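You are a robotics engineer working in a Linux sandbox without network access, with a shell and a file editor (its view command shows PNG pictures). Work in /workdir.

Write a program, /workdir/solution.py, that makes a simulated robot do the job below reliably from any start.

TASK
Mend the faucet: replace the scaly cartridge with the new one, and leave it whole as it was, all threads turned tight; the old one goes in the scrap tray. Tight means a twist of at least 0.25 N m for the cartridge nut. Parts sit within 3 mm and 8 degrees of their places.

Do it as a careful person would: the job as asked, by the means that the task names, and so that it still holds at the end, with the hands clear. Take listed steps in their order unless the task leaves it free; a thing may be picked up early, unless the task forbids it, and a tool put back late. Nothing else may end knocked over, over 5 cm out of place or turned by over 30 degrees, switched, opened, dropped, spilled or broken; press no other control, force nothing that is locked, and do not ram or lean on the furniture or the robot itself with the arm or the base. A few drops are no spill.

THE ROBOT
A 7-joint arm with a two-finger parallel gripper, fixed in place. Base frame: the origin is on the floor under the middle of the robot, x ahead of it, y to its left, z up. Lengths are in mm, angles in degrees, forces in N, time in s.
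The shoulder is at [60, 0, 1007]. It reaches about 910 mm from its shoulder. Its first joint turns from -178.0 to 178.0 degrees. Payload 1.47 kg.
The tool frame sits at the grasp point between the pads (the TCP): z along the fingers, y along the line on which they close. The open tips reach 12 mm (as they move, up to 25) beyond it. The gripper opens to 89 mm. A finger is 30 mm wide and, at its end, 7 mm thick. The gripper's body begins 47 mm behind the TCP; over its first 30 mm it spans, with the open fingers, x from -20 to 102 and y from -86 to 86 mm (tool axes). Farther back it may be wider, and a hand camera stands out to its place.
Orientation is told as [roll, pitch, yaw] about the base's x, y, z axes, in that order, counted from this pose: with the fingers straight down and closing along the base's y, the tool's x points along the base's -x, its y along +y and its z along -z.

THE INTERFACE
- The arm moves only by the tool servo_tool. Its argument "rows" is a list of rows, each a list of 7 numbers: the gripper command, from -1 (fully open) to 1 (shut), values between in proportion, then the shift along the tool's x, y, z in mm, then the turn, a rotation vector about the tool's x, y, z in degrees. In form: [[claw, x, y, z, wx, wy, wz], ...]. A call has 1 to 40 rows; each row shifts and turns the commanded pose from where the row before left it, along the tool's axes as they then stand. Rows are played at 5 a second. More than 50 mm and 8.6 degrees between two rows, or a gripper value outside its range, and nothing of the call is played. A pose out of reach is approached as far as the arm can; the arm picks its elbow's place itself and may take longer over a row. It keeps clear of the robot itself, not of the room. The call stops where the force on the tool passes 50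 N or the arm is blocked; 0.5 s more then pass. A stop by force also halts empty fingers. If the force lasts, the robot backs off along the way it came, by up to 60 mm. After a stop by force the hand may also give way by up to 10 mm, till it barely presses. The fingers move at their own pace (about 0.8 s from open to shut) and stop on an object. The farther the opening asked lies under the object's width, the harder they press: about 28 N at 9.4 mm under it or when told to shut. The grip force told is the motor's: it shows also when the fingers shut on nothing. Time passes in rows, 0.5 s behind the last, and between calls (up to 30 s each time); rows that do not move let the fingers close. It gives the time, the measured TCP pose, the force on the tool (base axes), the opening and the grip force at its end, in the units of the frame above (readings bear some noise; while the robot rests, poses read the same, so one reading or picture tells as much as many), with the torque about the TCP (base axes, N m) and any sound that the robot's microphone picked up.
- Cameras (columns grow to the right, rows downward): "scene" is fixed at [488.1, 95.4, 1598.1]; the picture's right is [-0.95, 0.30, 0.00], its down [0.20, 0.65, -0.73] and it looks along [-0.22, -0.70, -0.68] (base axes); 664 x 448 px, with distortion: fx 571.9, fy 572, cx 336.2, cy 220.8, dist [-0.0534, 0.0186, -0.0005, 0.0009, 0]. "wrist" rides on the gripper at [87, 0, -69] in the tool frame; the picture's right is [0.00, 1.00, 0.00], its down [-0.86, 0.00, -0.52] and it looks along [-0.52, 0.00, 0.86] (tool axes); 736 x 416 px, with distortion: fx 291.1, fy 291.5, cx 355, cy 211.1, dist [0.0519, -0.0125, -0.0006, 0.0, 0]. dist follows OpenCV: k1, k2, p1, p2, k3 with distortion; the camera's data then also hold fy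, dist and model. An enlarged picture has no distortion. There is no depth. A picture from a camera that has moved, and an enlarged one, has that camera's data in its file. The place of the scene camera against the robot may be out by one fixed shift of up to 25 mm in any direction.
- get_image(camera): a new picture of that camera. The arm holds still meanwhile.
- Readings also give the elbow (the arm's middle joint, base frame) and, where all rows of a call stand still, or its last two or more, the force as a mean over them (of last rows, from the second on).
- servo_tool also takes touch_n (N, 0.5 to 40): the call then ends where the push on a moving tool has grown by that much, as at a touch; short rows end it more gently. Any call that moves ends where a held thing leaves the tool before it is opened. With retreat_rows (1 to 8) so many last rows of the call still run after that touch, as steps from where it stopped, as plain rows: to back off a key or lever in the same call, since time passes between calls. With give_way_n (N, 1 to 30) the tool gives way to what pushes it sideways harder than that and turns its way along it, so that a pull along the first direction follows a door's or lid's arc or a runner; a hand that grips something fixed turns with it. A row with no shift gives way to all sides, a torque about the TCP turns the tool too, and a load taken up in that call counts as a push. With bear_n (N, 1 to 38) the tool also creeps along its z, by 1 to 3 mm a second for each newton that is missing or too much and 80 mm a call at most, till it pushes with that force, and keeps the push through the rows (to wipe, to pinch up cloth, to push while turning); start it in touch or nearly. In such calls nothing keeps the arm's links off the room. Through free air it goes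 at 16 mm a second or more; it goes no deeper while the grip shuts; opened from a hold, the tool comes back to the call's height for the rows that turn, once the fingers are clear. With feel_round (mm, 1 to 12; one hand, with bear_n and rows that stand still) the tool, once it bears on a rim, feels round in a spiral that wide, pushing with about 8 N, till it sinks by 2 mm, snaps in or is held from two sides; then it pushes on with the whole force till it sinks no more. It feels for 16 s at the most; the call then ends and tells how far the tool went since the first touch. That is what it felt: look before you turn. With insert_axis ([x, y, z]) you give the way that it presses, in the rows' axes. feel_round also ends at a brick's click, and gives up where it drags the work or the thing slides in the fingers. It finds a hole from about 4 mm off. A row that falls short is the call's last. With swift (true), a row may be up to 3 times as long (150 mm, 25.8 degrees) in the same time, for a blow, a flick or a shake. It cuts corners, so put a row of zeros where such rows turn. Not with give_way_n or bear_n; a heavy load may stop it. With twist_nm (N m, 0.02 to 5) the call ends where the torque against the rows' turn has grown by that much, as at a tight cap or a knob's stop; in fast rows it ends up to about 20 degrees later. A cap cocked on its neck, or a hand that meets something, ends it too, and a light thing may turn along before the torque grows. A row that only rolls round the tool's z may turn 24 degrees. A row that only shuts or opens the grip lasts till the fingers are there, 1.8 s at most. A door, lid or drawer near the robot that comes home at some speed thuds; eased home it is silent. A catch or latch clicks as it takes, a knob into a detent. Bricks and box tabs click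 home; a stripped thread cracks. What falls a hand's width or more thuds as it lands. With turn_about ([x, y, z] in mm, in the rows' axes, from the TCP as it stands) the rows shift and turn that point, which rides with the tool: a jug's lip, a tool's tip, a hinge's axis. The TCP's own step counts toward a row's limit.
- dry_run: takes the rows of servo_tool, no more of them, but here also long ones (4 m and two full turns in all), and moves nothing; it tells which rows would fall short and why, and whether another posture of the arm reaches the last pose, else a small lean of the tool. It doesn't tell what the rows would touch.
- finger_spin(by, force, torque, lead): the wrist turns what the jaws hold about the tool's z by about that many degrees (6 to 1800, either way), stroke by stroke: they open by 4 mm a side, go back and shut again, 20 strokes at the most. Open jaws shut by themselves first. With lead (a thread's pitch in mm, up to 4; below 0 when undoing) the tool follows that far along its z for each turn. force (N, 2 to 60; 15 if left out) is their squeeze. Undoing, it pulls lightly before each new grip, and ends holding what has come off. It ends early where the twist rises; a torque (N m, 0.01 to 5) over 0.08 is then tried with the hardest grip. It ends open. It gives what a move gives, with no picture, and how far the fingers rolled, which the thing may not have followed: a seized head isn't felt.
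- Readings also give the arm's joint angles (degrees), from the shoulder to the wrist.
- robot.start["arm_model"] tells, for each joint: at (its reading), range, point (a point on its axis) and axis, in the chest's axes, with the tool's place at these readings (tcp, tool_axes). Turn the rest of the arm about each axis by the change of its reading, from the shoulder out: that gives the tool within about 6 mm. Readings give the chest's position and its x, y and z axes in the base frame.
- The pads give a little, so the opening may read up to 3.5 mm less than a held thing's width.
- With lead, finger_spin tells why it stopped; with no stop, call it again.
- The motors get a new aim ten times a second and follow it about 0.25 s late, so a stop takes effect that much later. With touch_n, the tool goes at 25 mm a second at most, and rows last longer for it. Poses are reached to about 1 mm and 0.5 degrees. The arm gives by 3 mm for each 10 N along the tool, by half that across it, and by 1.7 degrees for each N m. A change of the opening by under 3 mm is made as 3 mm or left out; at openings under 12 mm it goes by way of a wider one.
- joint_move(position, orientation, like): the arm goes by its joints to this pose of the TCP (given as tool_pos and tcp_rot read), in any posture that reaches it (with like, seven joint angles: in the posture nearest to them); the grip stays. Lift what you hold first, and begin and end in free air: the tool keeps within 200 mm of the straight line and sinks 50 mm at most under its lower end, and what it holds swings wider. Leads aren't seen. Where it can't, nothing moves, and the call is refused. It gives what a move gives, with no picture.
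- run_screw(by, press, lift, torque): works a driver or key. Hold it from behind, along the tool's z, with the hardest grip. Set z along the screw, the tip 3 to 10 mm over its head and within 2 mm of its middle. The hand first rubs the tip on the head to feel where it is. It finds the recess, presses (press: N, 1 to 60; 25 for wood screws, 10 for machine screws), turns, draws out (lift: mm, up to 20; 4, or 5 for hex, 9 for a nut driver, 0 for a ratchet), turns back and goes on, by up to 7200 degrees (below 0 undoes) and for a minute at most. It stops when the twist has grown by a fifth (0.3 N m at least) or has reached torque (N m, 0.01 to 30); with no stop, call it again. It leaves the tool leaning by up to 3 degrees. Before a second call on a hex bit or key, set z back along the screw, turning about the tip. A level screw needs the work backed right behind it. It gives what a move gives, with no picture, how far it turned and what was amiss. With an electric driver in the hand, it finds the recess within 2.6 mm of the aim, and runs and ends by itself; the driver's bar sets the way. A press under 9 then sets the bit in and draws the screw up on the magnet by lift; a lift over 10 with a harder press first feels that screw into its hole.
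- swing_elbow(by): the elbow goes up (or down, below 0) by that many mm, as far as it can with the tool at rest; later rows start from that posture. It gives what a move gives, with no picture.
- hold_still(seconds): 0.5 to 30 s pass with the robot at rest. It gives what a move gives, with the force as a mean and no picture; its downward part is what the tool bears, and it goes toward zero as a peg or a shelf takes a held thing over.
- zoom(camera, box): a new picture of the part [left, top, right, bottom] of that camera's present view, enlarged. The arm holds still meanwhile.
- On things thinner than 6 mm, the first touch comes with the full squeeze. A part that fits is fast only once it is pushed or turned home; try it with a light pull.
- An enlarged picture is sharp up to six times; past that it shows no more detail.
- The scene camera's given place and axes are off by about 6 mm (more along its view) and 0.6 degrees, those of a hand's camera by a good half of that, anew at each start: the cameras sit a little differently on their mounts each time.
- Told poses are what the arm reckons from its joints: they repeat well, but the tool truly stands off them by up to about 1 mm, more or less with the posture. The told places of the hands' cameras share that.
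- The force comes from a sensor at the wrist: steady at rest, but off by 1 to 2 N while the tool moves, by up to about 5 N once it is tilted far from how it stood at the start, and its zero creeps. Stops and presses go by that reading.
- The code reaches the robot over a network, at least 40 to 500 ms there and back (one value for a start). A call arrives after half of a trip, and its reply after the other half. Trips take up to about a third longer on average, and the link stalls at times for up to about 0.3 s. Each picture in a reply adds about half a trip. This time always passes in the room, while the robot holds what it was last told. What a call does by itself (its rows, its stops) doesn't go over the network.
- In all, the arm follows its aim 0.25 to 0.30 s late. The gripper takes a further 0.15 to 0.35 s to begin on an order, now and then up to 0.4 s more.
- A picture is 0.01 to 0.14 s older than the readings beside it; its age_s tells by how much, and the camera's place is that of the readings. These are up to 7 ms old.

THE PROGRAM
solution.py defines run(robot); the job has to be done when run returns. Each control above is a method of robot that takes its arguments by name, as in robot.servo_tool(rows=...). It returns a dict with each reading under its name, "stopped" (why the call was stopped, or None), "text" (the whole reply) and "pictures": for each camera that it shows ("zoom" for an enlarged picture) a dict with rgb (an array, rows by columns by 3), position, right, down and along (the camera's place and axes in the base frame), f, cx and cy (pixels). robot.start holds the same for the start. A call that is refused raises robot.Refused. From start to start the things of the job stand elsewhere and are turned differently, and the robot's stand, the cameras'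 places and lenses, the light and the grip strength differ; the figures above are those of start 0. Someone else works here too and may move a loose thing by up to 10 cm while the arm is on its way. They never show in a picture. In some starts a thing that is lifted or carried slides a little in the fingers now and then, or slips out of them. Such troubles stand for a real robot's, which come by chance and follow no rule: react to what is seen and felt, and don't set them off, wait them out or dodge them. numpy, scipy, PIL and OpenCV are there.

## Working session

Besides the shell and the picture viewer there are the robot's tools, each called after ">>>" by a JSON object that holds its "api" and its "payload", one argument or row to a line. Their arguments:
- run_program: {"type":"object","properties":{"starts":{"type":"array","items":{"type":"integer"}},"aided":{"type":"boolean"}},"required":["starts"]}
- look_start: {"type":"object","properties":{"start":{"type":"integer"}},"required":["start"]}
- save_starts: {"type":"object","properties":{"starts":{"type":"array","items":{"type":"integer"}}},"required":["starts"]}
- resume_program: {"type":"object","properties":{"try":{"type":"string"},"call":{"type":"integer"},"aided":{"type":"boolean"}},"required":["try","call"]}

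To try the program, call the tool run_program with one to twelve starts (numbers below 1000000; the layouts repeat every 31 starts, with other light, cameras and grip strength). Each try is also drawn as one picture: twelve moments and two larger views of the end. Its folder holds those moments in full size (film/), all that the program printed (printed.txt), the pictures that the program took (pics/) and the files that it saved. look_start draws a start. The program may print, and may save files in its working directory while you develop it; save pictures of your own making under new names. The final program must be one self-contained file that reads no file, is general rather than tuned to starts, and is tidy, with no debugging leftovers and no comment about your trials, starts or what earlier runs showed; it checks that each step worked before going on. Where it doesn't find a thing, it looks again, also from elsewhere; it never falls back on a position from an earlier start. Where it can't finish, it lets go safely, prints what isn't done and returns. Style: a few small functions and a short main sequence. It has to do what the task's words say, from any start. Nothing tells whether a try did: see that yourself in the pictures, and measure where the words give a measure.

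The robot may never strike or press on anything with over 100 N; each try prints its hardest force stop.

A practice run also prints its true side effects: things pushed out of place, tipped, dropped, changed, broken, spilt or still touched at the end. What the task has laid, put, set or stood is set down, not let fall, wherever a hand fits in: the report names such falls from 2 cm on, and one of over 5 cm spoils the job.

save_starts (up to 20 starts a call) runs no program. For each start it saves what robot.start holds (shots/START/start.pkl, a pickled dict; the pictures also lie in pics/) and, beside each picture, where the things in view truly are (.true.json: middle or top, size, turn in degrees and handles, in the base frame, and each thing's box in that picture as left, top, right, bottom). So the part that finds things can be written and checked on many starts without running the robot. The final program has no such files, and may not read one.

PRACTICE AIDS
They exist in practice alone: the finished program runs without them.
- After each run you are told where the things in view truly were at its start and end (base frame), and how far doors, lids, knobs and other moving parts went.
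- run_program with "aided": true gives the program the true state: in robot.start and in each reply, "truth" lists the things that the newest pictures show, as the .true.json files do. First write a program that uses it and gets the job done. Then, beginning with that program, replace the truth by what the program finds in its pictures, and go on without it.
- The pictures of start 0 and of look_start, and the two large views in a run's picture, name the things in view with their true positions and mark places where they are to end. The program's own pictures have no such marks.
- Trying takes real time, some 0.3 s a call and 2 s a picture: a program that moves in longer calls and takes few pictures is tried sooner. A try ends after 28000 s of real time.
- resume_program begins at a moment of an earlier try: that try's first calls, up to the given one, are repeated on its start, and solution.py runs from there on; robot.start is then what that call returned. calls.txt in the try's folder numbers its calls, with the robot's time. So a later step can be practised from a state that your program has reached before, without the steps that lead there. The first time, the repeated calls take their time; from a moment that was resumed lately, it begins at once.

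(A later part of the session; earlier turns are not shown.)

```bash
cd /workdir; cat src/a_core.py src/b_view.py src/c_arm.py
```

```text
"""Mends a faucet: swaps its scaly cartridge for the new one and puts the old one in the scrap tray.

The hand camera is calibrated on the two dots of the handle. Every part is then measured by fitting its edges to a
close picture: before it is gripped, while it is held and after it is set down. A step is repeated till its result
is seen, and a part that was moved or has slipped out of the fingers is searched for and picked up where it lies.
"""
from collections import namedtuple
from contextlib import suppress
from functools import cached_property, lru_cache
from itertools import chain, product

import cv2
import numpy as np
from scipy.ndimage import map_coordinates, maximum_filter1d
from scipy.optimize import least_squares
from scipy.spatial import ConvexHull
from scipy.spatial.transform import Rotation

# Lengths are in mm, angles in degrees. A pose is a 4 x 4 matrix in the base frame.
UP = np.array([0.0, 0.0, 1.0])
FINGERS_DOWN = np.diag([-1.0, 1.0, -1.0, 1.0])
SHOULDER, REACH = np.array([60.0, 0.0, 1007.0]), 850
DIRECTIONS = 12


class Trouble(Exception):
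    """A step did not work out and may be tried again."""


class Missing(Exception):
    """A thing is nowhere to be seen."""


# ---------------------------------------------------------------- geometry

def shift(x=0.0, y=0.0, z=0.0):
    pose = np.eye(4)
    pose[:3, 3] = x, y, z
    return pose


def turn(roll=0.0, pitch=0.0, yaw=0.0):
    pose = np.eye(4)
    pose[:3, :3] = Rotation.from_euler('xyz', [roll, pitch, yaw], degrees=True).as_matrix()
    return pose


def twist(vector):
    """The pose given by a shift and a rotation vector."""
    pose = shift(*vector[:3])
    pose[:3, :3] = Rotation.from_rotvec(vector[3:], degrees=True).as_matrix()
    return pose


def inv(pose):
    return np.linalg.inv(pose)


def apply(pose, points):
    return points @ pose[:3, :3].T + pose[:3, 3]


def place(pose):
    return pose[:3, 3].copy()


def unit(vectors):
    return vectors / (np.linalg.norm(vectors, axis=-1, keepdims=True) + 1e-9)


def heading(vector):
    return np.degrees(np.arctan2(vector[1], vector[0]))


def wrap(angle, period=360.0):
    return (angle + period / 2) % period - period / 2


def slant(pose):
    """The angle between a pose's z and straight up."""
    return np.degrees(np.arccos(np.clip(pose[2, 2], -1, 1)))


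def raised(pose, height):
    return shift(z=height) @ pose


def lattice(*ranges):
    return np.array(list(product(*ranges)), float)


def best_first(scored):
    return sorted(scored, key=lambda entry: -entry[0])


def bearing(point):
    return heading(point - SHOULDER)


def tool_at(point, swing=0.0, lean=0.0):
    """A tool pose. At swing 0 the camera is on the side away from the base; lean raises that side."""
    return shift(*point) @ turn(0, lean, bearing(point) + 180 + swing) @ FINGERS_DOWN


def stretch(tool):
    """By how much a tool pose lies beyond the arm's comfortable reach."""
    wrist = place(tool) - 247 * tool[:3, 2] - SHOULDER
    along = wrist @ tool[:3, 2]
    return np.hypot(along, np.sqrt(max(wrist @ wrist - along ** 2, 0)) - 76) - 636


def within_reach(tool):
    """The tool pose, with the fingers leaning outward as far as it takes to reach it."""
    point, side = place(tool), turn(yaw=bearing(place(tool)))[:3, 1]
    for angle in range(0, 60, 2):
        leaning = shift(*point) @ twist([0, 0, 0, *(-angle * side)]) @ shift(*-point) @ tool
        if stretch(leaning) <= 0:
            return leaning
    raise Trouble('a place is out of reach')


def angles_of(tool, swing=0.0):
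    """Roll, pitch and yaw, with the yaw unwrapped to lie nearest to the given swing of the wrist."""
    angles = Rotation.from_matrix((tool @ FINGERS_DOWN)[:3, :3]).as_euler('xyz', degrees=True)
    middle = bearing(place(tool)) + 180 + swing
    angles[2] = middle + wrap(angles[2] - middle)
    return angles


def swing_of(tool):
    return angles_of(tool)[2] - bearing(place(tool)) - 180


def state_of(tool, swing=0.0):
    """A tool pose as x, y, z, roll, pitch and yaw: the terms in which moves are straight."""
    return np.r_[place(tool), angles_of(tool, swing)]


def tool_from(state):
    return shift(*state[:3]) @ turn(*state[3:]) @ FINGERS_DOWN


def finger_reach(opening):
    return np.interp(opening, [24, 35, 44, 50, 58, 70, 89], [24.7, 24.2, 23.2, 22.6, 21, 18, 12])


def finger_boxes(opening):
    """The fingers and their links as boxes (x, y and z ranges) in the tool frame."""
    tip, half = finger_reach(opening), opening / 2
    boxes = [((-15.5, 15.5), (half, half + 7.5), (tip - 42, tip)),
             ((-10, 10), (half, half + 14), (tip - 42, tip - 9)),
             ((-16, 16), (half, half + 18), (tip - 56, tip - 40)),
             ((-14, 14), (half, half + 34), (-90, tip - 56)),
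             ((-7, 7), (half, half + 51), (-90, tip - 68))]
    return [(x, (side * y[0], side * y[1]), z) for x, y, z in boxes for side in (-1, 1)]


@lru_cache(maxsize=None)
def hand_points(opening):
    """Points all over the fingers, the palm, the camera and the wrist, in the tool frame."""
    boxes = finger_boxes(opening) + [
        ((-26, 26), (-52, 52), (-85, -47)), ((-38, 38), (-52, 52), (-225, -85)), ((-58, -30), (-28, 28), (-122, -84)),
        ((76, 104), (-14, 14), (-100, -66)), ((38, 110), (-14, 14), (-130, -88)), ((-85, 85), (-85, 85), (-300, -225))]
    return np.concatenate([lattice(*(np.linspace(*span, int(np.clip(np.ptp(span) / 6 + 2, 2, 8))) for span in box))
                           for box in boxes])


# ---------------------------------------------------------------- pictures

def camera_pose(picture):
    pose = shift(*picture['position'])
    pose[:3, :3] = np.c_[picture['right'], picture['down'], picture['along']]
    return pose


class View:
    """An undistorted picture with its camera; mount corrects the hand camera's seat on the tool."""

    def __init__(self, picture, tool=np.eye(4), opening=None, mount=np.eye(4), tint=1.0):
        self.focal = np.array([picture['f'], picture.get('fy') or picture['f']])
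        self.middle = np.array([picture['cx'], picture['cy']])
        self.rgb = np.ascontiguousarray(picture['rgb'])
        if picture.get('dist') is not None:
            lens = np.r_[np.c_[np.diag(self.focal), self.middle], [[0, 0, 1]]]
            maps = cv2.initUndistortRectifyMap(lens, np.array(picture['dist'], float), None, lens,
                                               self.rgb.shape[1::-1], cv2.CV_32FC1)
            self.rgb = cv2.remap(self.rgb, *maps, cv2.INTER_LINEAR, borderMode=cv2.BORDER_REPLICATE)
        self.tool, self.opening, self.tint, self.told = tool, opening, tint, inv(tool) @ camera_pose(picture)
        self.remount(mount)

    def remount(self, mount):
        self.pose = self.tool @ mount @ self.told
        self.eye, self.inverse = place(self.pose), inv(self.pose)

    def project(self, points):
        local = apply(self.inverse, points)
        return self.focal * local[..., :2] / np.maximum(local[..., 2:], 1.0) + self.middle

    def rays(self, pixels):
        flat = (pixels - self.middle) / self.focal
        return unit(np.concatenate([flat, np.ones_like(flat[..., :1])], -1) @ self.pose[:3, :3].T)

    def on_level(self, pixels, z):
        rays = self.rays(pixels)
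        return self.eye + rays * (z - self.eye[2]) / np.minimum(rays[..., 2:], -1e-3)

    def scale(self, point):
        """Pixels per mm at a point."""
        return self.focal[0] / max(apply(self.inverse, point)[2], 1.0)

    def pixels(self):
        return np.dstack(np.meshgrid(*map(np.arange, self.rgb.shape[1::-1])))

    @cached_property
    def colours(self):
        """Which pixels have which colour, once the camera's cast is taken out."""
        red, green, blue = (cv2.GaussianBlur(self.rgb, (0, 0), 0.8) / self.tint + 10).transpose(2, 0, 1)
        return {'red': (red > 1.35 * green) & (red > 1.3 * blue) & (green < 1.2 * blue) & (blue < 1.3 * green),
                'blue': (blue > 1.45 * red) & (blue > 1.15 * green),
                'brass': (green > 1.5 * blue) & (red > 0.9 * green) & (red < 1.7 * green)}

    def blobs(self, colour):
        """The middles and areas of the patches of a colour."""
        _, _, stats, middles = cv2.connectedComponentsWithStats(self.colours[colour].astype(np.uint8))
        return list(zip(middles[1:], stats[1:, cv2.CC_STAT_AREA]))

    @cached_property
    def gaps(self):
        """For each of the edge directions, every pixel's squared distance to the nearest such edge."""
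        smooth = cv2.GaussianBlur(self.rgb.astype(np.float32), (0, 0), 0.9)
        slopes = np.stack([cv2.Sobel(smooth, -1, 1, 0), cv2.Sobel(smooth, -1, 0, 1)])
        strength = np.hypot(*slopes)
        across, down = np.take_along_axis(slopes, strength.argmax(axis=2)[None, ..., None], 3)[..., 0]
        noise = np.clip(np.percentile(strength.max(axis=2), 25), 3, 9)
        edges = cv2.Canny((4 * across).astype(np.int16), (4 * down).astype(np.int16),
                          4 * 2.2 * noise, 4 * 4 * noise, L2gradient=True) > 0
        angles, maps = np.degrees(np.arctan2(across, -down)), []
        for direction in np.arange(DIRECTIONS) * 180 / DIRECTIONS:
            along = edges & (np.abs(wrap(angles - direction, 180)) < 17)
            _, labels, stats, _ = cv2.connectedComponentsWithStats(along.astype(np.uint8))
            along &= stats[labels, cv2.CC_STAT_AREA] >= 4
            maps.append(np.minimum(cv2.distanceTransform((~along).astype(np.uint8), cv2.DIST_L2, 0), 200) ** 2)
        return np.array(maps)

    @cached_property
    def unhidden(self):
        """Which pixels the fingers leave free."""
        free = np.ones(self.rgb.shape[:2], np.uint8)
        for box in finger_boxes(self.opening) if self.opening is not None else ():
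            corners = self.project(apply(self.tool, lattice(*box)))
            cv2.fillConvexPoly(free, cv2.convexHull(corners.astype(np.int32)), 0)
        return cv2.erode(free, np.ones((5, 5), np.uint8), borderValue=0) > 0

    def sample(self, image, pixels, *layer):
        """The image at the nearest pixels."""
        column, row = np.moveaxis(np.clip(pixels + 0.5, 0, np.array(image.shape[:-3:-1]) - 1).astype(int), -1, 0)
        return image[(*layer, row, column)]

    def directions(self, points, tangents):
        step = self.project(points + tangents) - self.project(points)
        return np.round(np.arctan2(step[..., 1], step[..., 0]) / np.pi * DIRECTIONS).astype(int) % DIRECTIONS


# ---------------------------------------------------------------- arm

class Arm:
    """Moves the tool along poses and keeps the newest readings."""

    def __init__(self, robot):
        self.robot, self.claw, self.mount = robot, -1.0, np.eye(4)
        self.note(robot.start)
        self.wide = robot.start['pictures']['wrist']
        self.camera = inv(self.tool) @ camera_pose(self.wide)
        colours = self.wide['rgb'].reshape(-1, 3) + 1.0
        self.tint = np.median(colours / colours[:, 1:2], axis=0)

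    def note(self, reply):
        self.reply, self.opening = reply, reply['gripper_width']
        self.tool = tool_from([*reply['tool_pos'], *reply['tcp_rot']])
        return reply

    def is_wound_up(self):
        """Whether the wrist has flipped over, or the arm has twisted so far that it cannot go on freely."""
        joints = self.reply['joint angles']
        return joints[5] < 15 or max(abs(joints[2]), abs(joints[4])) > 100

    def state(self):
        return state_of(self.tool, 0 if self.is_wound_up() else -self.reply['joint angles'][6])

    def rows(self, poses, step):
        rows, start, last = [], self.state(), self.tool
        for pose in poses:
            goal = state_of(pose)
            change = goal - start
            count = int(max(np.linalg.norm(change[:3]) / step, np.linalg.norm(change[3:]) / 8)) + 1
            for k in range(1, count + 1):
                now = tool_from(start + change * k / count)
                row = inv(last) @ now
                spin = Rotation.from_matrix(row[:3, :3]).as_rotvec(degrees=True)
                rows.append([self.claw, *place(row).tolist(), *spin.tolist()])
                last = now
            start = goal
        return rows

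    def move(self, *poses, step=30.0, **options):
        """Goes through the poses; tells why it stopped early, if it did."""
        rows = self.rows(poses, step) + [[self.claw] + [0.0] * 6]
        for k in range(0, len(rows), 40):
            reply = self.note(self.robot.servo_tool(rows=rows[k:k + 40], **options))
            if reply['stopped'] or 'out of reach' in reply['text']:
                return reply['stopped'] or 'out of reach'
        return None

    def unwind(self, toward):
        """Brings the arm into a plain posture, high up and facing a point."""
        side = bearing(toward)
        high = tool_at(SHOULDER + turn(yaw=side)[:3, 0] * 450 + 170 * UP, 0, 10)
        try:
            self.note(self.robot.joint_move(position=place(high).tolist(), orientation=wrap(angles_of(high)).tolist(),
                                            like=[side, 0, 0, 100, 0, 90, 0]))
        except self.robot.Refused:
            self.move(high)

    def grip(self, opening):
        self.claw = float(np.clip(1 - 2 * opening / 89, -1, 1))
        self.note(self.robot.servo_tool(rows=[[self.claw] + [0.0] * 6]))

    def wait(self, seconds):
        self.note(self.robot.hold_still(seconds=seconds))

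    def feel_round(self):
        """Feels for the hole with a load that has come to rest on a rim."""
        self.note(self.robot.servo_tool(rows=[[self.claw] + [0.0] * 6] * 2, bear_n=6, feel_round=3))

    def spin(self, **options):
        """Turns what is between the fingers stroke by stroke, till that ends by itself; tells why it did."""
        for _ in range(4):
            if self.note(self.robot.finger_spin(force=30, **options))['stopped']:
                return self.reply['stopped']
        return 'it turns without end'

    def look(self, point=None, radius=None):
        """A picture of the hand camera: all of it, or the surroundings of a point, enlarged."""
        if point is None:
            picture = self.robot.get_image(camera='wrist')['pictures']['wrist']
        else:
            size = np.array(self.wide['rgb'].shape[1::-1], float)
            local = apply(inv(self.tool @ self.mount @ self.camera), point)
            middle = self.wide['f'] * local[:2] / local[2] + (self.wide['cx'], self.wide['cy'])
            half = size / 2 * np.clip(self.wide['f'] * radius / abs(local[2]) / (size[1] / 2), 1 / 6, 0.9)
            middle = np.clip(middle, half, size - half)
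            box = np.r_[middle - half, middle + half].round().astype(int).tolist()
            picture = self.robot.zoom(camera='wrist', box=box)['pictures']['zoom']
        return View(picture, self.tool, self.opening, self.mount, self.tint)
```

```bash
cd /workdir; cat src/d_survey.py src/e_model.py src/f_parts.py
```

```text
# ---------------------------------------------------------------- survey

def speckled_spots(view, level, around, radius):
    """The places around a point that look most like granite, if they lie at that level; best first."""
    grey = np.log(view.rgb.mean(axis=2, dtype=np.float32) + 20)
    grain = cv2.blur(np.abs(grey - cv2.GaussianBlur(grey, (0, 0), 2)), (5, 5))
    grain = cv2.GaussianBlur(cv2.erode(grain, np.ones((9, 9), np.uint8)), (0, 0), 12)
    points = view.on_level(view.pixels(), level)
    grain[np.linalg.norm(points - around, axis=2) > radius] = 0
    while grain.max() > 0:
        spot = points[np.unravel_index(grain.argmax(), grain.shape)]
        grain[np.linalg.norm(points - spot, axis=2) < 150] = 0
        yield spot


def find_dots(view, near):
    """The pixels of the red and the blue dot on the handle, or None."""
    size, expected = 5 * view.scale(near), view.project(near)
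    round_ones = [[blob for blob in view.blobs(colour) if 0.1 < blob[1] / size ** 2 < 2.5]
                  for colour in ('red', 'blue')]
    pairs = [np.array([red, blue]) for red, a in round_ones[0] for blue, b in round_ones[1]
             if 0.5 < a / b < 2 and 1.1 < np.linalg.norm(red - blue) / (a * b) ** 0.25 < 3.6]
    return min(pairs, key=lambda pair: np.linalg.norm(pair[0] - expected), default=None)


def calibrate(sightings, guess):
    """The dots' places and the hand camera's true seat that fit all sightings, and the misfit in mm."""
    def misfit(values):
        errors = []
        for view, pixels in sightings:
            view.remount(twist(values[6:]))
            errors.append(np.cross(guess + values[:6].reshape(2, 3) - view.eye, view.rays(pixels)))
        return np.r_[np.ravel(errors), 0.2 * values[6:] / [3, 3, 3, 0.4, 0.4, 0.4]]

    values = least_squares(misfit, np.zeros(12)).x
    values = least_squares(misfit, values, loss='cauchy', f_scale=0.5).x
    return guess + values[:6].reshape(2, 3), twist(values[6:]), np.median(np.abs(misfit(values)[:-6]))


def sight_handle(arm, guess):
    """Looks at a slab from high up, from several sides; gives the rough place of the dots on the handle."""
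    slab, sightings = guess, []
    for swing in (-60, 60, 0, -110, 110):
        arm.move(within_reach(tool_at(slab + 280 * UP, swing, 10)))
        slab = next(speckled_spots(arm.look(), guess[2], guess, 170), guess)
        view = arm.look(slab + 140 * UP, 80)
        pixels = find_dots(view, slab + 140 * UP)
        if pixels is None:
            continue
        for earlier in sightings:
            dots, _, error = calibrate([earlier, (view, pixels)], slab)
            if error < 1 and 7 < np.linalg.norm(dots[0] - dots[1]) < 13:
                return dots.mean(axis=0)
        sightings.append((view, pixels))
    return None


def survey(arm):
    """Finds the handle and calibrates the hand camera on it. Gives its dots and views of the counter."""
    scene = View(arm.robot.start['pictures']['scene'])
    for slab in speckled_spots(scene, SHOULDER[2] - 150, SHOULDER, REACH):
        arm.unwind(slab)
        top = sight_handle(arm, slab)
        if top is not None:
            break
    else:
        raise Missing('the faucet was not found')
    sightings, views = [], []
    for swing, height, lean in ((135, 45, 0), (90, 100, 0), (45, 45, 0), (0, 70, 30), (0, 100, 0),
                                (-45, 45, 0), (-90, 100, 0), (-135, 45, 0)):
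        arm.move(within_reach(tool_at(top + height * UP, swing, lean)))
        views.append(arm.look())
        close = arm.look(top, 35)
        pixels = find_dots(close, top)
        if pixels is not None:
            sightings.append((close, pixels))
    dots, arm.mount, error = calibrate(sightings, top)
    if len(sightings) < 4 or error > 1:
        raise Trouble('the hand camera could not be calibrated')
    for view in views:
        view.remount(arm.mount)
    return dots, views


# ---------------------------------------------------------------- shapes and their fitting to pictures

def line_points(start, end, gap=2.0):
    """Points along a straight edge, each with the edge's direction."""
    count = max(1, round(np.linalg.norm(end - start) / gap))
    shares = (np.arange(count)[:, None] + 0.5) / count
    return np.c_[start + shares * (end - start), np.tile(unit(end - start), (count, 1))]


def circle_points(radius, z, x=0.0, y=0.0, gap=2.0):
    angles = np.linspace(0, 2 * np.pi, max(8, round(2 * np.pi * radius / gap)), endpoint=False)
    cos, sin = np.cos(angles), np.sin(angles)
    return np.c_[x + radius * cos, y + radius * sin, z + 0 * cos, -sin, cos, 0 * cos]


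class Shape:
    """A turned body about z, by its outer and inner profiles of (radius, z), with prisms (two rims each) added.

    marks are further lines on it; soft lists the heights of corners that are too round to show as an edge.
    """

    def __init__(self, outer, inner=(), prisms=(), marks=(), soft=()):
        self.outer, self.inner = np.array(outer, float), np.array(inner, float).reshape(-1, 2)
        edges = [circle_points(radius, z) for radius, z in (*outer, *inner) if radius > 0 and z not in soft]
        edges += marks
        prisms = [np.array(prism, float) for prism in prisms]
        for prism in prisms:
            edges += [line_points(*ends) for ends in zip(*prism)]
            edges += [line_points(*ends) for rim in prism for ends in zip(rim, np.roll(rim, 1, axis=0))]
        self.faces = [np.unique(ConvexHull(prism.reshape(-1, 3)).equations.round(4), axis=0) for prism in prisms]
        self.edges = np.concatenate(edges)
        self.height = self.edges[:, 2].max()
        self.middle = self.height / 2 * UP

    def contains(self, points, margin=0.25):
        radius, z = np.hypot(points[..., 0], points[..., 1]), points[..., 2]
        solid = radius < np.interp(z, *self.outer.T[::-1], left=0, right=0) - margin
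        for faces in self.faces:
            solid |= (points @ faces[:, :3].T + faces[:, 3]).max(axis=-1) < -margin
        if len(self.inner):
            solid &= radius > np.interp(z, *self.inner.T[::-1], left=-1, right=-1) + margin
        return solid

    @cached_property
    def filling(self):
        """Points in the body, close enough together to cover the cells of the counter's map."""
        low, high = self.edges[:, :3].min(axis=0), self.edges[:, :3].max(axis=0)
        points = np.mgrid[tuple(slice(a, b, 1.9) for a, b in zip(low, high))].reshape(3, -1).T
        return np.r_[points[self.contains(points, 0)], self.edges[:, :3]]

    def outline(self, eye):
        """The edges and the flanks that show as seen from the eye, be they hidden or not."""
        lines, across = [self.edges], max(np.hypot(eye[0], eye[1]), 1e-3)
        for (r0, z0), (r1, z1) in zip(self.outer, self.outer[1:]):
            if z1 - z0 > 3 and abs(r1 - r0) < 1 and across > r0 > 0:
                for angle in np.arctan2(eye[1], eye[0]) + np.array([-1, 1]) * np.arccos(r0 / across):
                    side = np.array([np.cos(angle), np.sin(angle), 0])
                    lines.append(line_points(r0 * side + z0 * UP, r1 * side + z1 * UP, 1.5))
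        return np.concatenate(lines)


def in_sight(points, view, bodies):
    """Which points are hidden by none of the (shape, pose) bodies."""
    sight = points[:, None] + unit(view.eye - points)[:, None] * np.geomspace(0.9, 100, 36)[:, None]
    seen = np.ones(len(points), bool)
    for shape, pose in bodies:
        seen[seen] = ~shape.contains(apply(inv(pose), sight[seen])).any(axis=1)
    return seen


def visible_edges(bodies, view, others=()):
    """Points and directions, in the base frame, of the bodies' edges that a view should show."""
    points, tangents = [], []
    for shape, pose in bodies:
        outline = shape.outline(apply(inv(pose), view.eye))
        points.append(apply(pose, outline[:, :3]))
        tangents.append(outline[:, 3:] @ pose[:3, :3].T)
    points, tangents = np.concatenate(points), np.concatenate(tangents)
    # Foreshortened edges are thinned out, so that each counts by its length in the picture.
    seen = np.linalg.norm(np.cross(unit(view.eye - points), tangents), axis=1) > np.arange(len(points)) * 0.618 % 1
    seen[seen] = in_sight(points[seen], view, (*bodies, *others))
    return points[seen], tangents[seen]


def edge_offsets(view, points, tangents):
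    """For model edge points: the way across each edge, the offset to the picture's edge and the gap, in mm."""
    across, pixel = unit(np.cross(points - view.eye, tangents)), 1 / view.scale(points.mean(axis=0))
    layers, gaps = view.directions(points, tangents), []
    for side in (-1, 0, 1):
        column, row = view.project(points + side * pixel * across).T
        gaps.append(map_coordinates(view.gaps, [layers, row, column], order=1, mode='nearest'))
    return across, (gaps[0] - gaps[2]) / 4 * pixel, np.sqrt(gaps[1]) * pixel, pixel


def refine(bodies, views, spread, coarse=3.0, others=()):
    """Moves bodies as one till their edges lie on those in the views. Gives the motion and the share that fits.

    spread tells how far they may be off: in x, y and z, and turned about these axes.
    """
    middle = apply(bodies[0][1], bodies[0][0].middle)
    motion, total = np.eye(4), np.zeros(6)
    stiffness = np.diag(np.asarray(spread, float) ** -2)
    for stage, blur in enumerate(np.repeat(np.geomspace(coarse, 0.3, 5), 4)):
        if stage % 8 == 0:
            moved = [(shape, motion @ pose) for shape, pose in bodies]
            edges, since = [visible_edges(moved, view, others) for view in views], inv(motion)
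        matrix, vector, hits, count = stiffness.copy(), -stiffness @ total, 0.0, 0.0
        for view, (points, tangents) in zip(views, edges):
            points, tangents = apply(motion @ since, points), tangents @ (motion @ since)[:3, :3].T
            seen = view.sample(view.unhidden, view.project(points))
            count += max(seen.sum(), 0.5 * len(points), 80)
            if seen.any():
                across, offset, gap, pixel = edge_offsets(view, points[seen], tangents[seen])
                width = max(blur, pixel)
                weights = np.exp(-0.5 * (gap / width) ** 2)
                slope = np.c_[across, np.radians(np.cross(points[seen] - middle - total[:3], across))]
                matrix += slope.T * weights @ slope / (4 * width ** 2)
                vector += slope.T * weights @ offset / (4 * width ** 2)
                hits += weights.sum()
        total += np.linalg.solve(matrix, vector)
        motion = shift(*middle) @ twist(total) @ shift(*-middle)
    return motion, hits / count


def scan(part, view, attitudes, points, others):
    """Tries a part in all attitudes at all points. Gives its likeliest poses, refined, with their fits; best first."""
    if not len(points):
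        return []
    scale = view.scale(points.mean(axis=0))
    near = np.exp(-view.gaps / (2 * (3 * scale) ** 2))
    near -= 0.8 * np.array([cv2.blur(layer, (int(30 * scale) + 1,) * 2) for layer in near])
    near *= view.unhidden
    tiles = np.unique((points[:, :2] - points[:, :2].min(axis=0)) // 130, axis=0, return_inverse=True)[1].ravel()
    tried = []
    for attitude, tile in product(attitudes, np.unique(tiles)):
        spots = points[tiles == tile]
        pose, moves = shift(*spots.mean(axis=0)) @ attitude, (spots - spots.mean(axis=0))[:, None]
        edges, tangents = visible_edges([(part.shape, pose)], view)
        edges, tangents = edges[::len(edges) // 70 + 1], tangents[::len(edges) // 70 + 1]
        scores = view.sample(near, view.project(edges + moves), view.directions(edges, tangents)).mean(axis=1)
        for colour, marks in part.colours.items():
            scores += 0.2 * view.sample(view.colours[colour], view.project(apply(pose, marks) + moves)).mean(axis=1)
        scores -= part.is_vague(attitude, view.eye - spots)
        tried.append((scores.max(), shift(*moves[scores.argmax(), 0]) @ pose))
    fits = [settle(part, pose, view, others) for _, pose in best_first(tried)[:14]]
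    return [(fit, pose) for fit, pose in best_first(fits) if not part.is_vague(pose, view.eye - place(pose))]


def settle(part, pose, view, others):
    """How well a part fits a view near a pose, and where exactly."""
    motion, fit = refine([(part.shape, pose)], [view], (5, 5, 4, 10, 10, 15), others=others)
    return fit, motion @ pose


# ---------------------------------------------------------------- the parts of the faucet

def bar(x0, x1, half, bottom, top, rise=0.0):
    return [[(x, -half, bottom + z), (x, half, bottom + z), (x, half, top + z), (x, -half, top + z)]
            for x, z in ((x0, 0), (x1, rise))]


def hexagon(corner, bottom, top):
    return [[(*(corner * turn(yaw=angle)[:2, 0]), z) for angle in range(0, 360, 60)] for z in (bottom, top)]


DOTS = np.array([5.9, 0.0, 26.7])
HANDLE_SHAPE = Shape([(21.8, 0.4), (21.8, 20.3), (20.5, 24.3), (0, 27)], [(5.5, 0.4), (5.5, 19)],
                     prisms=[bar(19, 87, 9.4, 15.3, 22.2, 7.1)],
                     marks=[circle_points(2.45, DOTS[2], DOTS[0], y) for y in (-4.9, 4.9)])
RING_SHAPE = Shape([(24.1, 0.2), (24.3, 11.8), (23.85, 15.6)], [(22, 0.2), (22, 12.8), (13.1, 12.9), (13, 15.6)],
                   soft=(12.8,))
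NUT_SHAPE = Shape([(18.9, 0.2), (18.9, 8.8)], [(13.5, 0.2), (12.9, 20.1)], [hexagon(20.5, 9.2, 20.1)])
CARTRIDGE_SHAPE = Shape([(17.3, 1.8), (17.3, 8), (17.3, 32.6), (12.4, 32.7), (12.4, 55.5), (11.3, 56.5), (4.9, 56.6),
                         (4.9, 79), (4, 79.9)], soft=(55.5, 79))
NECK = [(23.9, 122), (23.5, 132)], [(17.6, 88), (17.6, 121), (19, 122), (19.4, 131), (20.4, 132)]
NECK_SHAPE = Shape([(23.9, 100), *NECK[0]], NECK[1], soft=(88, 100))
BODY_SHAPE = Shape([(23.9, 33), *NECK[0]], NECK[1], [bar(22, 111, 11, 71, 85.5, 15), bar(-60, 110, 60, 0, 28)])
TRAY_SHAPE = Shape([(0, 0), (0, 1)], prisms=[bar(-50, 50, 45, 0, 4), bar(-50, -46, 45, 0, 22), bar(46, 50, 45, 0, 22),
                                             *(np.add(bar(-50, 50, 2, 0, 22), (0, y, 0)) for y in (-43, 43))])
SLAB_TOP, THREAD_START, THREAD_PITCH = 28.0, 130.0, 1.5


class Part:
    """A loose thing and its last known pose.

    seat: its height on the faucet; width and zone: what the pads close on, and between which heights;
    period: the turn about its axis after which it looks the same (0 if round); rests: rolls in which it can lie;
    waists: where along its axis it can be gripped when it lies, best first; colours: circles on it that have them.
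    """

    def __init__(self, name, shape, seat=0.0, width=0.0, zone=(0, 0), period=0, rests=(0,), waists=(), **colours):
        self.name, self.shape, self.seat, self.width, self.zone = name, shape, seat, width, zone
        self.period, self.rests, self.waists, self.pose, self.last_seen = period, rests, waists, None, None
        self.colours = {colour: circle_points(*ring, gap=12)[:, :3] for colour, ring in colours.items()}

    @property
    def body(self):
        return self.shape, self.pose

    @property
    def middle(self):
        return apply(self.pose, self.shape.middle)

    @property
    def lies(self):
        return bool(abs(self.pose[2, 2]) < 0.77)

    def span(self, waist):
        """The width between the pads when their middle is at a height on its axis."""
        radii, heights = self.shape.outer.T
        return 2 * np.interp(waist + np.arange(-12, 13), heights, radii, left=0, right=0).max()

    def is_vague(self, pose, sight):
        """Whether it shows as mere straight lines along a line of sight, as a plain ring does edge-on."""
        return (np.abs(unit(sight) @ pose[:3, 2]) < 0.3) & (not self.colours and not self.period)

    def lose(self):
        self.last_seen, self.pose = self.middle, None

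    def corners(self, pose=None):
        return apply(self.pose if pose is None else pose, self.shape.edges[:, :3])

    def lying_attitudes(self):
        """The ways in which it can rest on a level surface, with its middle over the origin."""
        for roll in self.rests:
            rest = turn(roll) @ shift(*-self.shape.middle)
            rest = raised(rest, -self.corners(rest)[:, 2].min())
            for yaw in range(0, 360 if roll % 180 else self.period or 1, 15):
                yield turn(yaw=yaw) @ rest

    def crooked_attitudes(self, roll=0):
        """Attitudes about its middle that are near its last one, once that is rolled."""
        last = shift(*-place(self.pose)) @ self.pose @ turn(roll) @ shift(*-self.shape.middle)
        tilts = [np.eye(4)] + [turn(yaw=way) @ turn(tilt) @ turn(yaw=-way)
                               for tilt in (14, 28, 44) for way in range(0, 360, 45)]
        spins = range(0, self.period or 1, 15)
        return [tilt @ last @ turn(yaw=spin) for tilt, spin in product(tilts, spins)
                if spin < 60 and self.period < 360 or spin == 0 or tilt is tilts[0]]


def make_parts():
    cartridge = CARTRIDGE_SHAPE, 90.4, 24.8, (34, 55), 0, (0, 90), (19, 9, 76, 52)
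    return (Part('the handle', HANDLE_SHAPE, 149.5, 43.7, (2, 21), 360, (0, 180, 90, -90), (-4, 9, 22)),
            Part('the cover ring', RING_SHAPE, 132, 48.8, (2, 15), 0, (0, 180, 90), (19, 9, -3)),
            Part('the cartridge nut', NUT_SHAPE, 122.5, 35.7, (10, 20), 60, (0, 180, 95), (19, 9, -3), brass=(16, 12)),
            Part('the old cartridge', *cartridge, brass=(2, 72)),
            Part('the new cartridge', *cartridge, brass=(2, 72), blue=(14, 20)))
```

```bash
cd /workdir; cat src/g_counter.py src/h_job.py; cat dev/spy.py dev/drop.py
```

```text
# ---------------------------------------------------------------- the counter

def plain_counter(view, faucet):
    """The pixels of bare counter: smooth, colourless and joined to the faucet's surroundings."""
    colours = np.log(cv2.GaussianBlur(view.rgb, (0, 0), 1.3) / view.tint + 15).astype(np.float32)
    slope = np.hypot(cv2.Sobel(colours, -1, 1, 0), cv2.Sobel(colours, -1, 0, 1)).max(axis=2)
    plain = (slope < 0.17) & (np.ptp(colours, axis=2) < 0.25) & view.unhidden
    plain = cv2.morphologyEx(plain.astype(np.uint8), cv2.MORPH_OPEN, np.ones((7, 7), np.uint8))
    count, labels = cv2.connectedComponents(plain, connectivity=4)
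    around = view.sample(labels, view.project(apply(faucet, circle_points(125, 0, 24)[:, :3])))
    return ((np.bincount(around, minlength=count) >= 12) & (np.arange(count) > 0))[labels]


def speckles(view, faucet, margin=0):
    """The pattern that a view shows in the plane of the slab's top: one pixel a mm, along the faucet's axes."""
    x, y = np.meshgrid(np.arange(-57 - margin, 108 + margin), np.arange(-57 - margin, 58 + margin))
    pixels = view.project(apply(faucet, np.dstack([x, y, 0 * x + SLAB_TOP]))).astype(np.float32)
    grey = cv2.remap(np.log(view.rgb.mean(axis=2, dtype=np.float32) + 20), pixels, None, cv2.INTER_LINEAR)
    grain = cv2.GaussianBlur(grey, (0, 0), 1) - cv2.GaussianBlur(grey, (0, 0), 3)
    return np.tanh(grain / 0.06) * view.sample(view.unhidden, pixels)


def match_slab(view, faucet, pattern):
    """How well the slab's pattern is found again in a view, and the faucet's pose then."""
    def attempt(pose, margin):
        scores = cv2.matchTemplate(speckles(view, pose, margin), pattern, cv2.TM_CCORR) / np.square(pattern).sum()
        row, column = np.unravel_index(scores.argmax(), scores.shape)
        return scores.max(), pose @ shift(column - margin, row - margin)

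    _, pose = best_first(attempt(faucet @ turn(yaw=yaw), 110) for yaw in np.arange(-30, 31, 1.5))[0]
    return best_first(attempt(pose @ turn(yaw=yaw), 3) for yaw in np.arange(-1, 1.1, 0.25))[0]


def disc(radius):
    return cv2.getStructuringElement(cv2.MORPH_ELLIPSE, (2 * round(radius / Counter.CELL) + 1,) * 2)


class Counter:
    """A map of the counter around the faucet: how far its edge is, and how high other things stand on it."""

    CELL, SIZE = 3.0, 340

    def __init__(self, views, faucet):
        self.level = faucet[2, 3]
        self.corner = place(faucet) - np.array([1, 1, 0]) * self.CELL * self.SIZE / 2
        self.points = self.corner + self.CELL * np.mgrid[:self.SIZE, :self.SIZE, :1].transpose(1, 2, 3, 0)[:, :, 0]
        masks = [plain_counter(view, faucet) for view in views]

        def votes(height):
            return sum(view.sample(mask, view.project(self.points + height * UP)).astype(int)
                       for view, mask in zip(views, masks))

        sure = cv2.morphologyEx((votes(0) >= 3).astype(np.uint8), cv2.MORPH_OPEN, disc(9))
        if not sure.any():
            raise Trouble('the counter was not made out')
        outline = cv2.fillConvexPoly(np.zeros_like(sure), cv2.convexHull(cv2.findNonZero(sure)), 1)
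        self.edge = cv2.distanceTransform(outline, cv2.DIST_L2, 5) * self.CELL
        # Behind the faucet the counter is taken to go on out of sight, with things standing on it.
        self.area = (self.edge > 12) | (np.linalg.norm(self.points - SHOULDER, axis=2)
                                        > np.linalg.norm(place(faucet) - SHOULDER) + 60)
        solid = self.area & (cv2.morphologyEx((votes(0) < 2).astype(np.uint8), cv2.MORPH_OPEN, disc(5)) > 0)
        self.clutter = np.full(solid.shape, self.level, np.float32)
        for height in range(15, 130, 15):
            self.clutter[solid] = self.level + height
            solid &= votes(height) == 0

    def cells(self, points):
        cells = np.clip((points[..., :2] - self.corner[:2]) / self.CELL + 0.5, 0, self.SIZE - 1).astype(int)
        return cells[..., 0], cells[..., 1]

    def relief(self, bodies, margin=0, clutter=True):
        """The height of everything over each cell, with all things grown sideways by a margin."""
        relief = self.clutter.copy() if clutter else np.full_like(self.clutter, self.level)
        for shape, pose in bodies:
            points = apply(pose, shape.filling)
            np.maximum.at(relief, self.cells(points), points[:, 2].astype(np.float32))
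        return cv2.dilate(relief, disc(margin))

    def forget(self, body, margin):
        """Takes a known thing out of the clutter."""
        self.clutter[self.relief([body], margin, clutter=False) > self.level + 1] = self.level

    def room(self, relief):
        """Each cell's distance to the nearest thing."""
        return cv2.distanceTransform((relief < self.level + 3).astype(np.uint8), cv2.DIST_L2, 5) * self.CELL

    def lift(self, relief, points):
        """How far points have to rise to be clear of a relief."""
        return (relief[self.cells(points)] - points[..., 2]).max(axis=-1)


# ---------------------------------------------------------------- knowing where things are

GOOD_FIT, FAIR_FIT, POOR_FIT = 0.62, 0.52, 0.46
MOST_SWING, LEANS = 140, (-35, 65)
FIXED, TOLERABLE = 0.001, 2.0


class Bench:
    """What is known of the faucet, its parts and the tray, and the looking that keeps it up to date."""

    def __init__(self, arm):
        self.arm, self.held, self.grasp, self.span, self.failed_grips = arm, None, None, 0.0, []
        self.parts = self.handle, self.ring, self.nut, self.old, self.new = make_parts()
        self.faucet, self.tray = Part('the faucet', BODY_SHAPE, period=360), Part('the scrap tray', TRAY_SHAPE)

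    def set_up(self):
        dots, views = survey(self.arm)
        facing = turn(yaw=heading(dots[1] - dots[0]) - 90)
        self.faucet.pose = shift(*dots.mean(axis=0)) @ facing @ shift(*-DOTS) @ shift(z=-self.handle.seat)
        for part in (self.handle, self.ring, self.nut, self.old):
            part.pose = self.seat(part)
        spread = (1, 1, FIXED, FIXED, FIXED, 5)
        motion, _ = refine([self.faucet.body, self.ring.body], views, spread, 4, [self.handle.body])
        self.move_faucet(motion)
        self.handle_turn = heading((inv(self.faucet.pose) @ facing)[:3, 0])
        self.nut.pose = self.nut.pose @ turn(yaw=30)
        self.pattern = np.mean([speckles(view, self.faucet.pose) for view in views], axis=0)
        self.counter = Counter(views, self.faucet.pose)
        self.counter.forget(self.faucet.body, 30)
        self.find_tray(views)
        self.counter.forget(self.tray.body, 45)

    def seat(self, part):
        return self.faucet.pose @ shift(z=part.seat)

    def over_neck(self, point):
        x, y, z = apply(inv(self.faucet.pose), point)
        return np.hypot(x, y) < 35 and z > 100

    def on_faucet(self, part):
        return self.over_neck(part.middle)

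    def mounted(self):
        return [part for part in self.parts if part.pose is not None and part is not self.held and self.on_faucet(part)]

    def bodies(self, *without):
        things = (self.faucet, self.tray, *self.parts)
        return [thing.body for thing in things if thing.pose is not None and thing not in (self.held, *without)]

    def move_faucet(self, motion):
        for thing in (*self.mounted(), self.faucet):
            thing.pose = motion @ thing.pose

    def track_faucet(self, view):
        """Finds the faucet again in a wide view, as it stands free and may be moved; tells whether it was seen."""
        on_counter = raised(self.faucet.pose, self.counter.level - self.faucet.pose[2, 3])
        score, pose = match_slab(view, on_counter, self.pattern)
        if score > 0.3:
            self.move_faucet(pose @ inv(self.faucet.pose))
        return score > 0.3

    def measure_faucet(self, view, loose):
        """Corrects the faucet's place from a close view of its neck and of the parts on it, but for a loose one."""
        bodies = [(NECK_SHAPE, self.faucet.pose)] + [part.body for part in self.mounted() if part is not loose]
        motion, fit = refine(bodies, [view], (1.5, 1.5, 0.3, FIXED, FIXED, FIXED), 1.5, [loose.body])
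        if fit > 0.4:
            self.move_faucet(motion)

    def ground(self, around, radius, gap):
        """Points around a place on which a thing can rest: on the counter, the slab, the spout or in the tray."""
        steps = np.arange(-radius, radius + 1, gap)
        points = around + lattice(steps, steps, [0])
        cells = self.counter.cells(points)
        points[:, 2] = self.counter.relief([self.faucet.body, self.tray.body], clutter=False)[cells]
        beside_neck = np.linalg.norm((points - place(self.faucet.pose))[:, :2], axis=1) > 30
        return points[self.counter.area[cells] & beside_neck & (np.linalg.norm(points - SHOULDER, axis=1) < REACH)]

    def measure(self, part, view):
        """Corrects a part's pose from a close view. Gives how well it fits there, or 0 if it is not there."""
        others = self.bodies(part)
        fits = [settle(part, part.pose, view, others)]
        if fits[0][0] < GOOD_FIT:
            nearby = part.middle + lattice(*[np.arange(-16, 17, 4)] * 3)
            fits += scan(part, view, part.crooked_attitudes(), nearby, others)
            if part is not self.held:
                fits += scan(part, view, part.lying_attitudes(), self.ground(part.middle, 24, 4), others)
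                fits += scan(part, view, part.crooked_attitudes(180), nearby, others) if part is self.ring else []
        for fit, pose in best_first(fits):
            if fit > (POOR_FIT if part.colours else FAIR_FIT) and self.is_plausible(part, pose, view):
                part.pose = pose
                return fit
        return 0

    def is_plausible(self, part, pose, view):
        """Whether a pose is free, is in plain sight, and shows this part's colours and no others."""
        def shown(points):
            points = apply(pose, points)
            pixels = view.project(points)
            return pixels[in_sight(points, view, self.bodies(part)) & view.sample(view.unhidden, pixels)]

        middle, body = apply(pose, part.shape.middle), part.shape.filling[::19]
        loose = not self.over_neck(middle) and part is not self.held
        taken = any(np.linalg.norm(other.middle - middle) < 15
                    for other in self.parts if other is not part and other.pose is not None)
        sunk = part.corners(pose)[:, 2].min() < self.counter.level - 9
        if loose and (taken or sunk or len(shown(body)) < 0.4 * len(body)):
            return False
        for colour in ('brass', 'blue') if loose else ('brass',):
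            coloured = view.sample(view.colours[colour], shown(part.colours.get(colour, body)))
            if len(coloured) > 2 and (coloured.mean() > 0.15) != (colour in part.colours):
                return False
        return True

    def lookouts(self, around):
        """Takes the hand to places from which the counter around a point is seen, and gives a view from each."""
        toward = turn(yaw=bearing(around))[:3, :3]
        for ahead, aside, swing in ((-30, 0, 0), (0, 0, 100), (0, 0, -100), (-30, 220, 0), (-30, -220, 0),
                                    (130, 0, 0), (100, 200, 30), (100, -200, -30), (-60, 420, 0), (-60, -420, 0)):
            point = (around + toward @ (ahead, aside, 0)) * (1, 1, 0) + (self.counter.level + 230) * UP
            try:
                self.travel(within_reach(tool_at(point, swing, 20)))
            except Trouble:
                continue
            yield self.arm.look()

    def leads(self, part):
        """Looks for a part all around its last known place. Pauses with its pose set wherever it seems to be."""
        last = place(self.faucet.pose) if part.last_seen is None else part.last_seen
        self.arm.grip(89)
        for view in self.lookouts(last):
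            part.pose = None
            self.track_faucet(view)
            spots = self.ground(place(self.arm.tool), 330, 6)
            spots = spots[view.sample(view.unhidden, view.project(spots))]
            guesses = [pose for _, pose in scan(part, view, part.lying_attitudes(), spots, self.bodies())
                       if self.is_plausible(part, pose, view)]
            guesses = [pose for k, pose in enumerate(guesses)
                       if all(np.linalg.norm(place(pose) - place(better)) > 25 for better in guesses[:k])][:3]
            if np.linalg.norm((last - place(self.faucet.pose))[:2]) < 90:
                guesses.insert(1, raised(self.seat(part), 10))
            sightings = [(self.measure(part, self.arm.look(part.middle, 55)), part.pose) for part.pose in guesses]
            for fit, part.pose in best_first(sightings):
                if fit:
                    yield
            part.pose = None

    def see_tray(self, view):
        """Finds the tray in a view as a red patch of its size on the counter."""
        _, labels, stats, _ = cv2.connectedComponentsWithStats(view.colours['red'].astype(np.uint8))
        for label in np.flatnonzero(stats[1:, cv2.CC_STAT_AREA] > 600) + 1:
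            points = view.on_level(view.pixels()[labels == label], self.counter.level + 15)
            middle, sides, angle = cv2.minAreaRect(points[:, :2].astype(np.float32))
            if 80 < min(sides) and max(sides) < 122 and self.counter.edge[self.counter.cells(np.array(middle))] > 15:
                self.tray.pose = shift(*middle, self.counter.level) @ turn(yaw=angle + 90 * (sides[1] > sides[0]))
                return True
        return False

    def find_tray(self, views=()):
        last = place(self.faucet.pose if self.tray.pose is None else self.tray.pose)
        if not any(map(self.see_tray, views)) and not any(map(self.see_tray, self.lookouts(last))):
            raise Missing('the scrap tray was not found')

    # ------------------------------------------------------------ getting about

    def load_points(self):
        """The hand and what it holds, in the tool frame."""
        hand = hand_points(round(self.arm.opening))
        return np.r_[hand, self.held.corners(self.grasp)] if self.held else hand

    def route(self, corners, relief):
        """Poses from corner to corner that pass over everything. With a load they keep as low as that allows."""
        states = [self.arm.state()]
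        for corner in corners:
            change = state_of(corner) - states[-1]
            count = int(max(np.linalg.norm(change[:2]) / 20, abs(change[3:]).max() / 8)) + 1
            states.extend(np.linspace(states[-1], state_of(corner), count + 1)[1:])
        poses, points = np.array([tool_from(state) for state in states]), self.load_points()
        heights = poses[:, 2, 3]
        clear = heights + 14 + self.counter.lift(relief, np.array([apply(pose, points) for pose in poses]))
        cruise = max(clear.max(), min(max(heights[0], heights[-1]), self.counter.level + 130))
        poses[:, 2, 3] = maximum_filter1d(clear, 3) if self.held else np.maximum(heights, cruise)
        return poses

    def danger(self, poses, room):
        """The harm that a fall of the load would do along a route: more high up, near the edge or near clutter."""
        points = poses[:, :3, 3]
        rows = np.maximum(np.linalg.norm(np.diff(points, axis=0), axis=1) / 30, 0.7)
        cells = self.counter.cells(points[1:])
        fall = points[1:, 2] - self.counter.level - 20
        harm = np.exp(-self.counter.edge[cells] / 60) + 0.3 * np.exp(-room[cells] / 40) + 0.02
        return (rows * fall * harm).sum()

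    def travel(self, goal):
        """Goes to a pose over all that is in the way, and comes down on it from above."""
        if self.arm.is_wound_up() and not self.held:
            self.arm.move(raised(self.arm.tool, self.counter.level + 330 - self.arm.tool[2, 3]))
            self.arm.unwind(place(goal))
        relief, start = self.counter.relief(self.bodies(), 20), self.arm.tool
        routes = [self.route([goal], relief)]
        if self.held and np.linalg.norm(place(goal) - place(start)) > 90:
            for way, radius, attitude in product(range(0, 360, 30), (115, 175), (start, goal)):
                point = apply(self.faucet.pose @ turn(yaw=way), np.array([radius, 0, 0]))
                corner = shift(*point - place(attitude)) @ attitude
                if abs(swing_of(corner)) < MOST_SWING + 15:
                    routes.append(self.route([corner, goal], relief))
            room = self.counter.room(self.counter.clutter)
            routes = [min(routes, key=lambda poses: self.danger(poses, room) + 50 * max(0, *map(stretch, poses)))]
        poses = routes[0]
        poses[0, 2, 3], poses[-1, 2, 3] = max(poses[0, 2, 3], start[2, 3]), max(poses[-1, 2, 3], goal[2, 3])
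        steps = [poses[0]]
        for before, pose in zip(poses, poses[1:]):
            rise = pose[2, 3] - before[2, 3]
            if abs(rise) > 20:
                steps.append(raised(before, rise) if rise > 0 else raised(pose, -rise))
            steps.append(pose)
        self.go(*map(within_reach, steps), goal)

    def go(self, *poses, **options):
        """A move that has to arrive, or end at a touch if one is asked for. Tells whether it was a touch."""
        stopped = self.arm.move(*poses, **options)
        if self.held:
            self.held.pose = self.arm.tool @ self.grasp
            if stopped and 'left the tool' in stopped:
                self.arm.wait(1.5)
            if self.arm.opening < 0.7 * self.span - 4:
                lost, self.held = self.held, None
                lost.lose()
                raise Trouble(f'{lost.name} slipped out of the fingers')
        if stopped and 'left the tool' in stopped and not self.held:
            return self.go(poses[-1], **options)
        if stopped and ('touch_n' not in options or 'left the tool' in stopped or 'reach' in stopped):
            raise Trouble(f'a move was stopped: {stopped}')
        return bool(stopped)




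# ======================= development only =======================
import pickle as _pickle
TRUTH = {}
class Spy:
    """Wraps the robot: keeps the truth and counts calls."""
    def __init__(s, robot):
        s._r = robot; s.start = robot.start; s.Refused = robot.Refused; s.n = 0; s.clock = 0
        s._truth(robot.start)
    def _truth(s, rep):
        s.fresh = {t['name']: t for t in rep.get('truth', [])}
        TRUTH.update(s.fresh)
    def __getattr__(s, name):
        f = getattr(s._r, name)
        def g(**kw):
            s.n += 1
            rep = f(**kw); s.clock = rep.get('clock', s.clock)
            if 'truth' in rep: s._truth(rep)
            if rep.get('pictures'): s.picture = list(rep['pictures'].values())[-1]
            return rep
        return g
_look = Arm.look
def _spy_look(s, point=None, radius=None):
    v = _look(s, point, radius)
    v.n = s.robot.n
    d = dict(s.robot.picture); d['rgb'] = cv2.imencode('.png', d['rgb'])[1]
    _pickle.dump(dict(picture=d, tool=s.tool, opening=s.opening, mount=s.mount, tint=s.tint, truth=s.robot.fresh, tag=getattr(s, 'tag', ''), point=point), open(f'v{s.robot.n:03d}.pkl', 'wb'))
    return v
Arm.look = _spy_look
np.set_printoptions(precision=2, suppress=True, linewidth=200)
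def tw(T): return np.r_[place(T), Rotation.from_matrix(T[:3, :3]).as_rotvec(degrees=True)]
NAMES = {'the handle': 'faucet handle', 'the cover ring': 'cover ring', 'the cartridge nut': 'cartridge nut', 'the old cartridge': 'scaly cartridge', 'the new cartridge': 'new cartridge'}
LOG = open('log.txt', 'w'); BRIEF = []
def log(*a, brief=False):
    line = ' '.join(str(x) for x in a); LOG.write(line + '\n'); LOG.flush()
    if brief: BRIEF.append(line)
def uvz(b, p):
    return np.round(apply(inv(b.faucet.pose), np.asarray(p, float)), 1)
def describe(b, part):
    if part.pose is None: return 'none'
    s = f'{uvz(b, part.middle)} slant {slant(part.pose):.1f} yaw {heading(part.pose[:3, 0]):.0f}'
    t = b.arm.robot.fresh.get(NAMES.get(part.name))
    if t:
        c = apply(part.pose, np.array([32.5, 0, 14.5])) if part is b.handle else part.middle
        s += f' | err {np.round(c - t["centre"], 1)} true slant {t.get("tilt")}'
    return s
def wrapm(cls, name, before=None, after=None):
    f = getattr(cls, name)
    def g(s, *a, **k):
        arm = getattr(s, 'arm', s); r = arm.robot
        if before: log(f'[{r.n} t{r.clock:.0f}]', name, before(s, *a, **k))
        try: out = f(s, *a, **k)
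        except (Trouble, Missing) as e:
            if not getattr(e, 'told', 0): e.told = 1; log(f'[{r.n} t{r.clock:.0f}] TROUBLE in {name}: {e}', brief=True)
            raise
        if after:
            x = after(s, out, *a, **k)
            if x: log(f'[{r.n} t{r.clock:.0f}]   {name} ->', x)
        return out
    setattr(cls, name, g)
FITS = []
_settle, _refine = settle, refine
def settle(*a):
    r = _settle(*a); FITS.append(r[0]); return r
def refine(*a, **k):
    r = _refine(*a, **k); refine.last = r; return r
def _meas(s, out, part, view):
    x = f'{part.name} v{view.n} {bool(out)} first {FITS0():.2f} best {max(FITS):.2f} n{len(FITS)} {"HELD lean %.1f " % lean_for(inv(s.arm.tool) @ part.pose) if part is s.held else ""}{describe(s, part)}'
    return x
def FITS0(): return FITS[0]
_measure = Bench.measure
def _m(s, part, view):
    FITS.clear(); state = dict(parts={p.name: p.pose for p in (*s.parts, s.faucet, s.tray)}, held=s.held and s.held.name, part=part.name)
    out = _measure(s, part, view)
    _pickle.dump({**state, 'out': out, 'pose': part.pose, 'fits': list(FITS)}, open(f'm{view.n:03d}.pkl', 'wb'))
    return out
Bench.measure = _m
wrapm(Bench, 'measure', None, _meas)
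wrapm(Bench, 'measure_faucet', None, lambda s, o, *a: f'{refine.last[1]:.2f} {place(s.faucet.pose)} {heading(s.faucet.pose[:3,0]):.1f}')
wrapm(Bench, 'track_faucet', None, lambda s, o, v: f'{o} {place(s.faucet.pose)} {heading(s.faucet.pose[:3,0]):.1f}')
wrapm(Bench, 'leads', lambda s, p: p.name)
wrapm(Bench, 'see_tray', None, lambda s, o, v: f'{uvz(s, place(s.tray.pose))} true {TRUTH.get("mixer scrap", {}).get("top")} {place(s.tray.pose)}' if o else 'no')
def _setup(s, o):
    _pickle.dump(vars(s.counter), open('counter.pkl', 'wb'))
    return f'mount {tw(s.arm.mount)} faucet {place(s.faucet.pose)} turn {s.handle_turn:.1f}'
wrapm(Bench, 'set_up', None, _setup)
def _go(s, o, *p, **k):
    e = tw(inv(p[-1]) @ s.arm.tool); r = s.arm.reply
    return f'{len(p)} {uvz(s, place(s.arm.tool))} sw {swing_of(s.arm.tool):.0f} err {np.round(e, 1)} F {r["ft_force"]} w {s.arm.opening} J {np.round(r["joint angles"]).astype(int)} {"TOUCH" if o else ""} {r.get("heard") or ""}'
wrapm(Bench, 'go', None, _go)
for _n in ('take', 'find', 'reach_for', 'obstacle'): wrapm(Fitter, _n, lambda s, p, *a: p.name)
for _n in ('slide_clear', 'set_aside', 'discard', 'mount', 'recover', 'let_go'): wrapm(Fitter, _n, lambda s, *a: '')
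wrapm(Fitter, 'persist', lambda s, f, *a: '=========== ' + f.__name__ + ' ' + (a[0].name if a else ''))
wrapm(Arm, 'feel_round', None, lambda s, o: ' | '.join(l for l in s.reply['text'].split('\n') if l.startswith(('the tool went', 'stopped', 'tool_pos'))))
wrapm(Arm, 'spin', None, lambda s, o, **k: f'{o} {s.reply["tool_pos"]} {s.reply.get("heard") or ""}')
wrapm(Arm, 'unwind', lambda s, p: f'UNWIND {s.reply["joint angles"]}', lambda s, o, p: f'{s.reply["joint angles"]} {s.reply["stopped"]}')
_run = run
def run(robot):
    spy = Spy(robot)
    try: _run(spy)
    finally:
        print(len(BRIEF), 'troubles')


# ======================= development only: lets loads fall, to practise recovery =======================
DROP = dict(chance=0.35, left=3, rng=None, armed=None)
_take = Fitter.take
def _take2(s, part):
    if DROP['rng'] is None: DROP['rng'] = np.random.default_rng(int(s.arm.robot.start['pictures']['scene']['rgb'].sum()) + SEED)
    _take(s, part)
    DROP['armed'] = DROP['left'] > 0 and DROP['rng'].random() < DROP['chance']
Fitter.take = _take2
_go1 = Bench.go
def _go2(s, *poses, **k):
    if DROP['armed'] and s.held and len(poses) > 4:
        DROP['armed'] = False; DROP['left'] -= 1
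        n = int(DROP['rng'].integers(1, len(poses) + 1))
        s.arm.move(*poses[:n]); s.held.pose = s.arm.tool @ s.grasp
        log(f'[{s.arm.robot.n} t{s.arm.robot.clock:.0f}] DROP {s.held.name} at {uvz(s, s.held.middle)}')
        s.arm.grip(s.arm.opening + 12); s.arm.wait(0.5); s.arm.grip(0)
        return _go1(s, s.arm.tool)
    return _go1(s, *poses, **k)
Bench.go = _go2
SEED = 1
```

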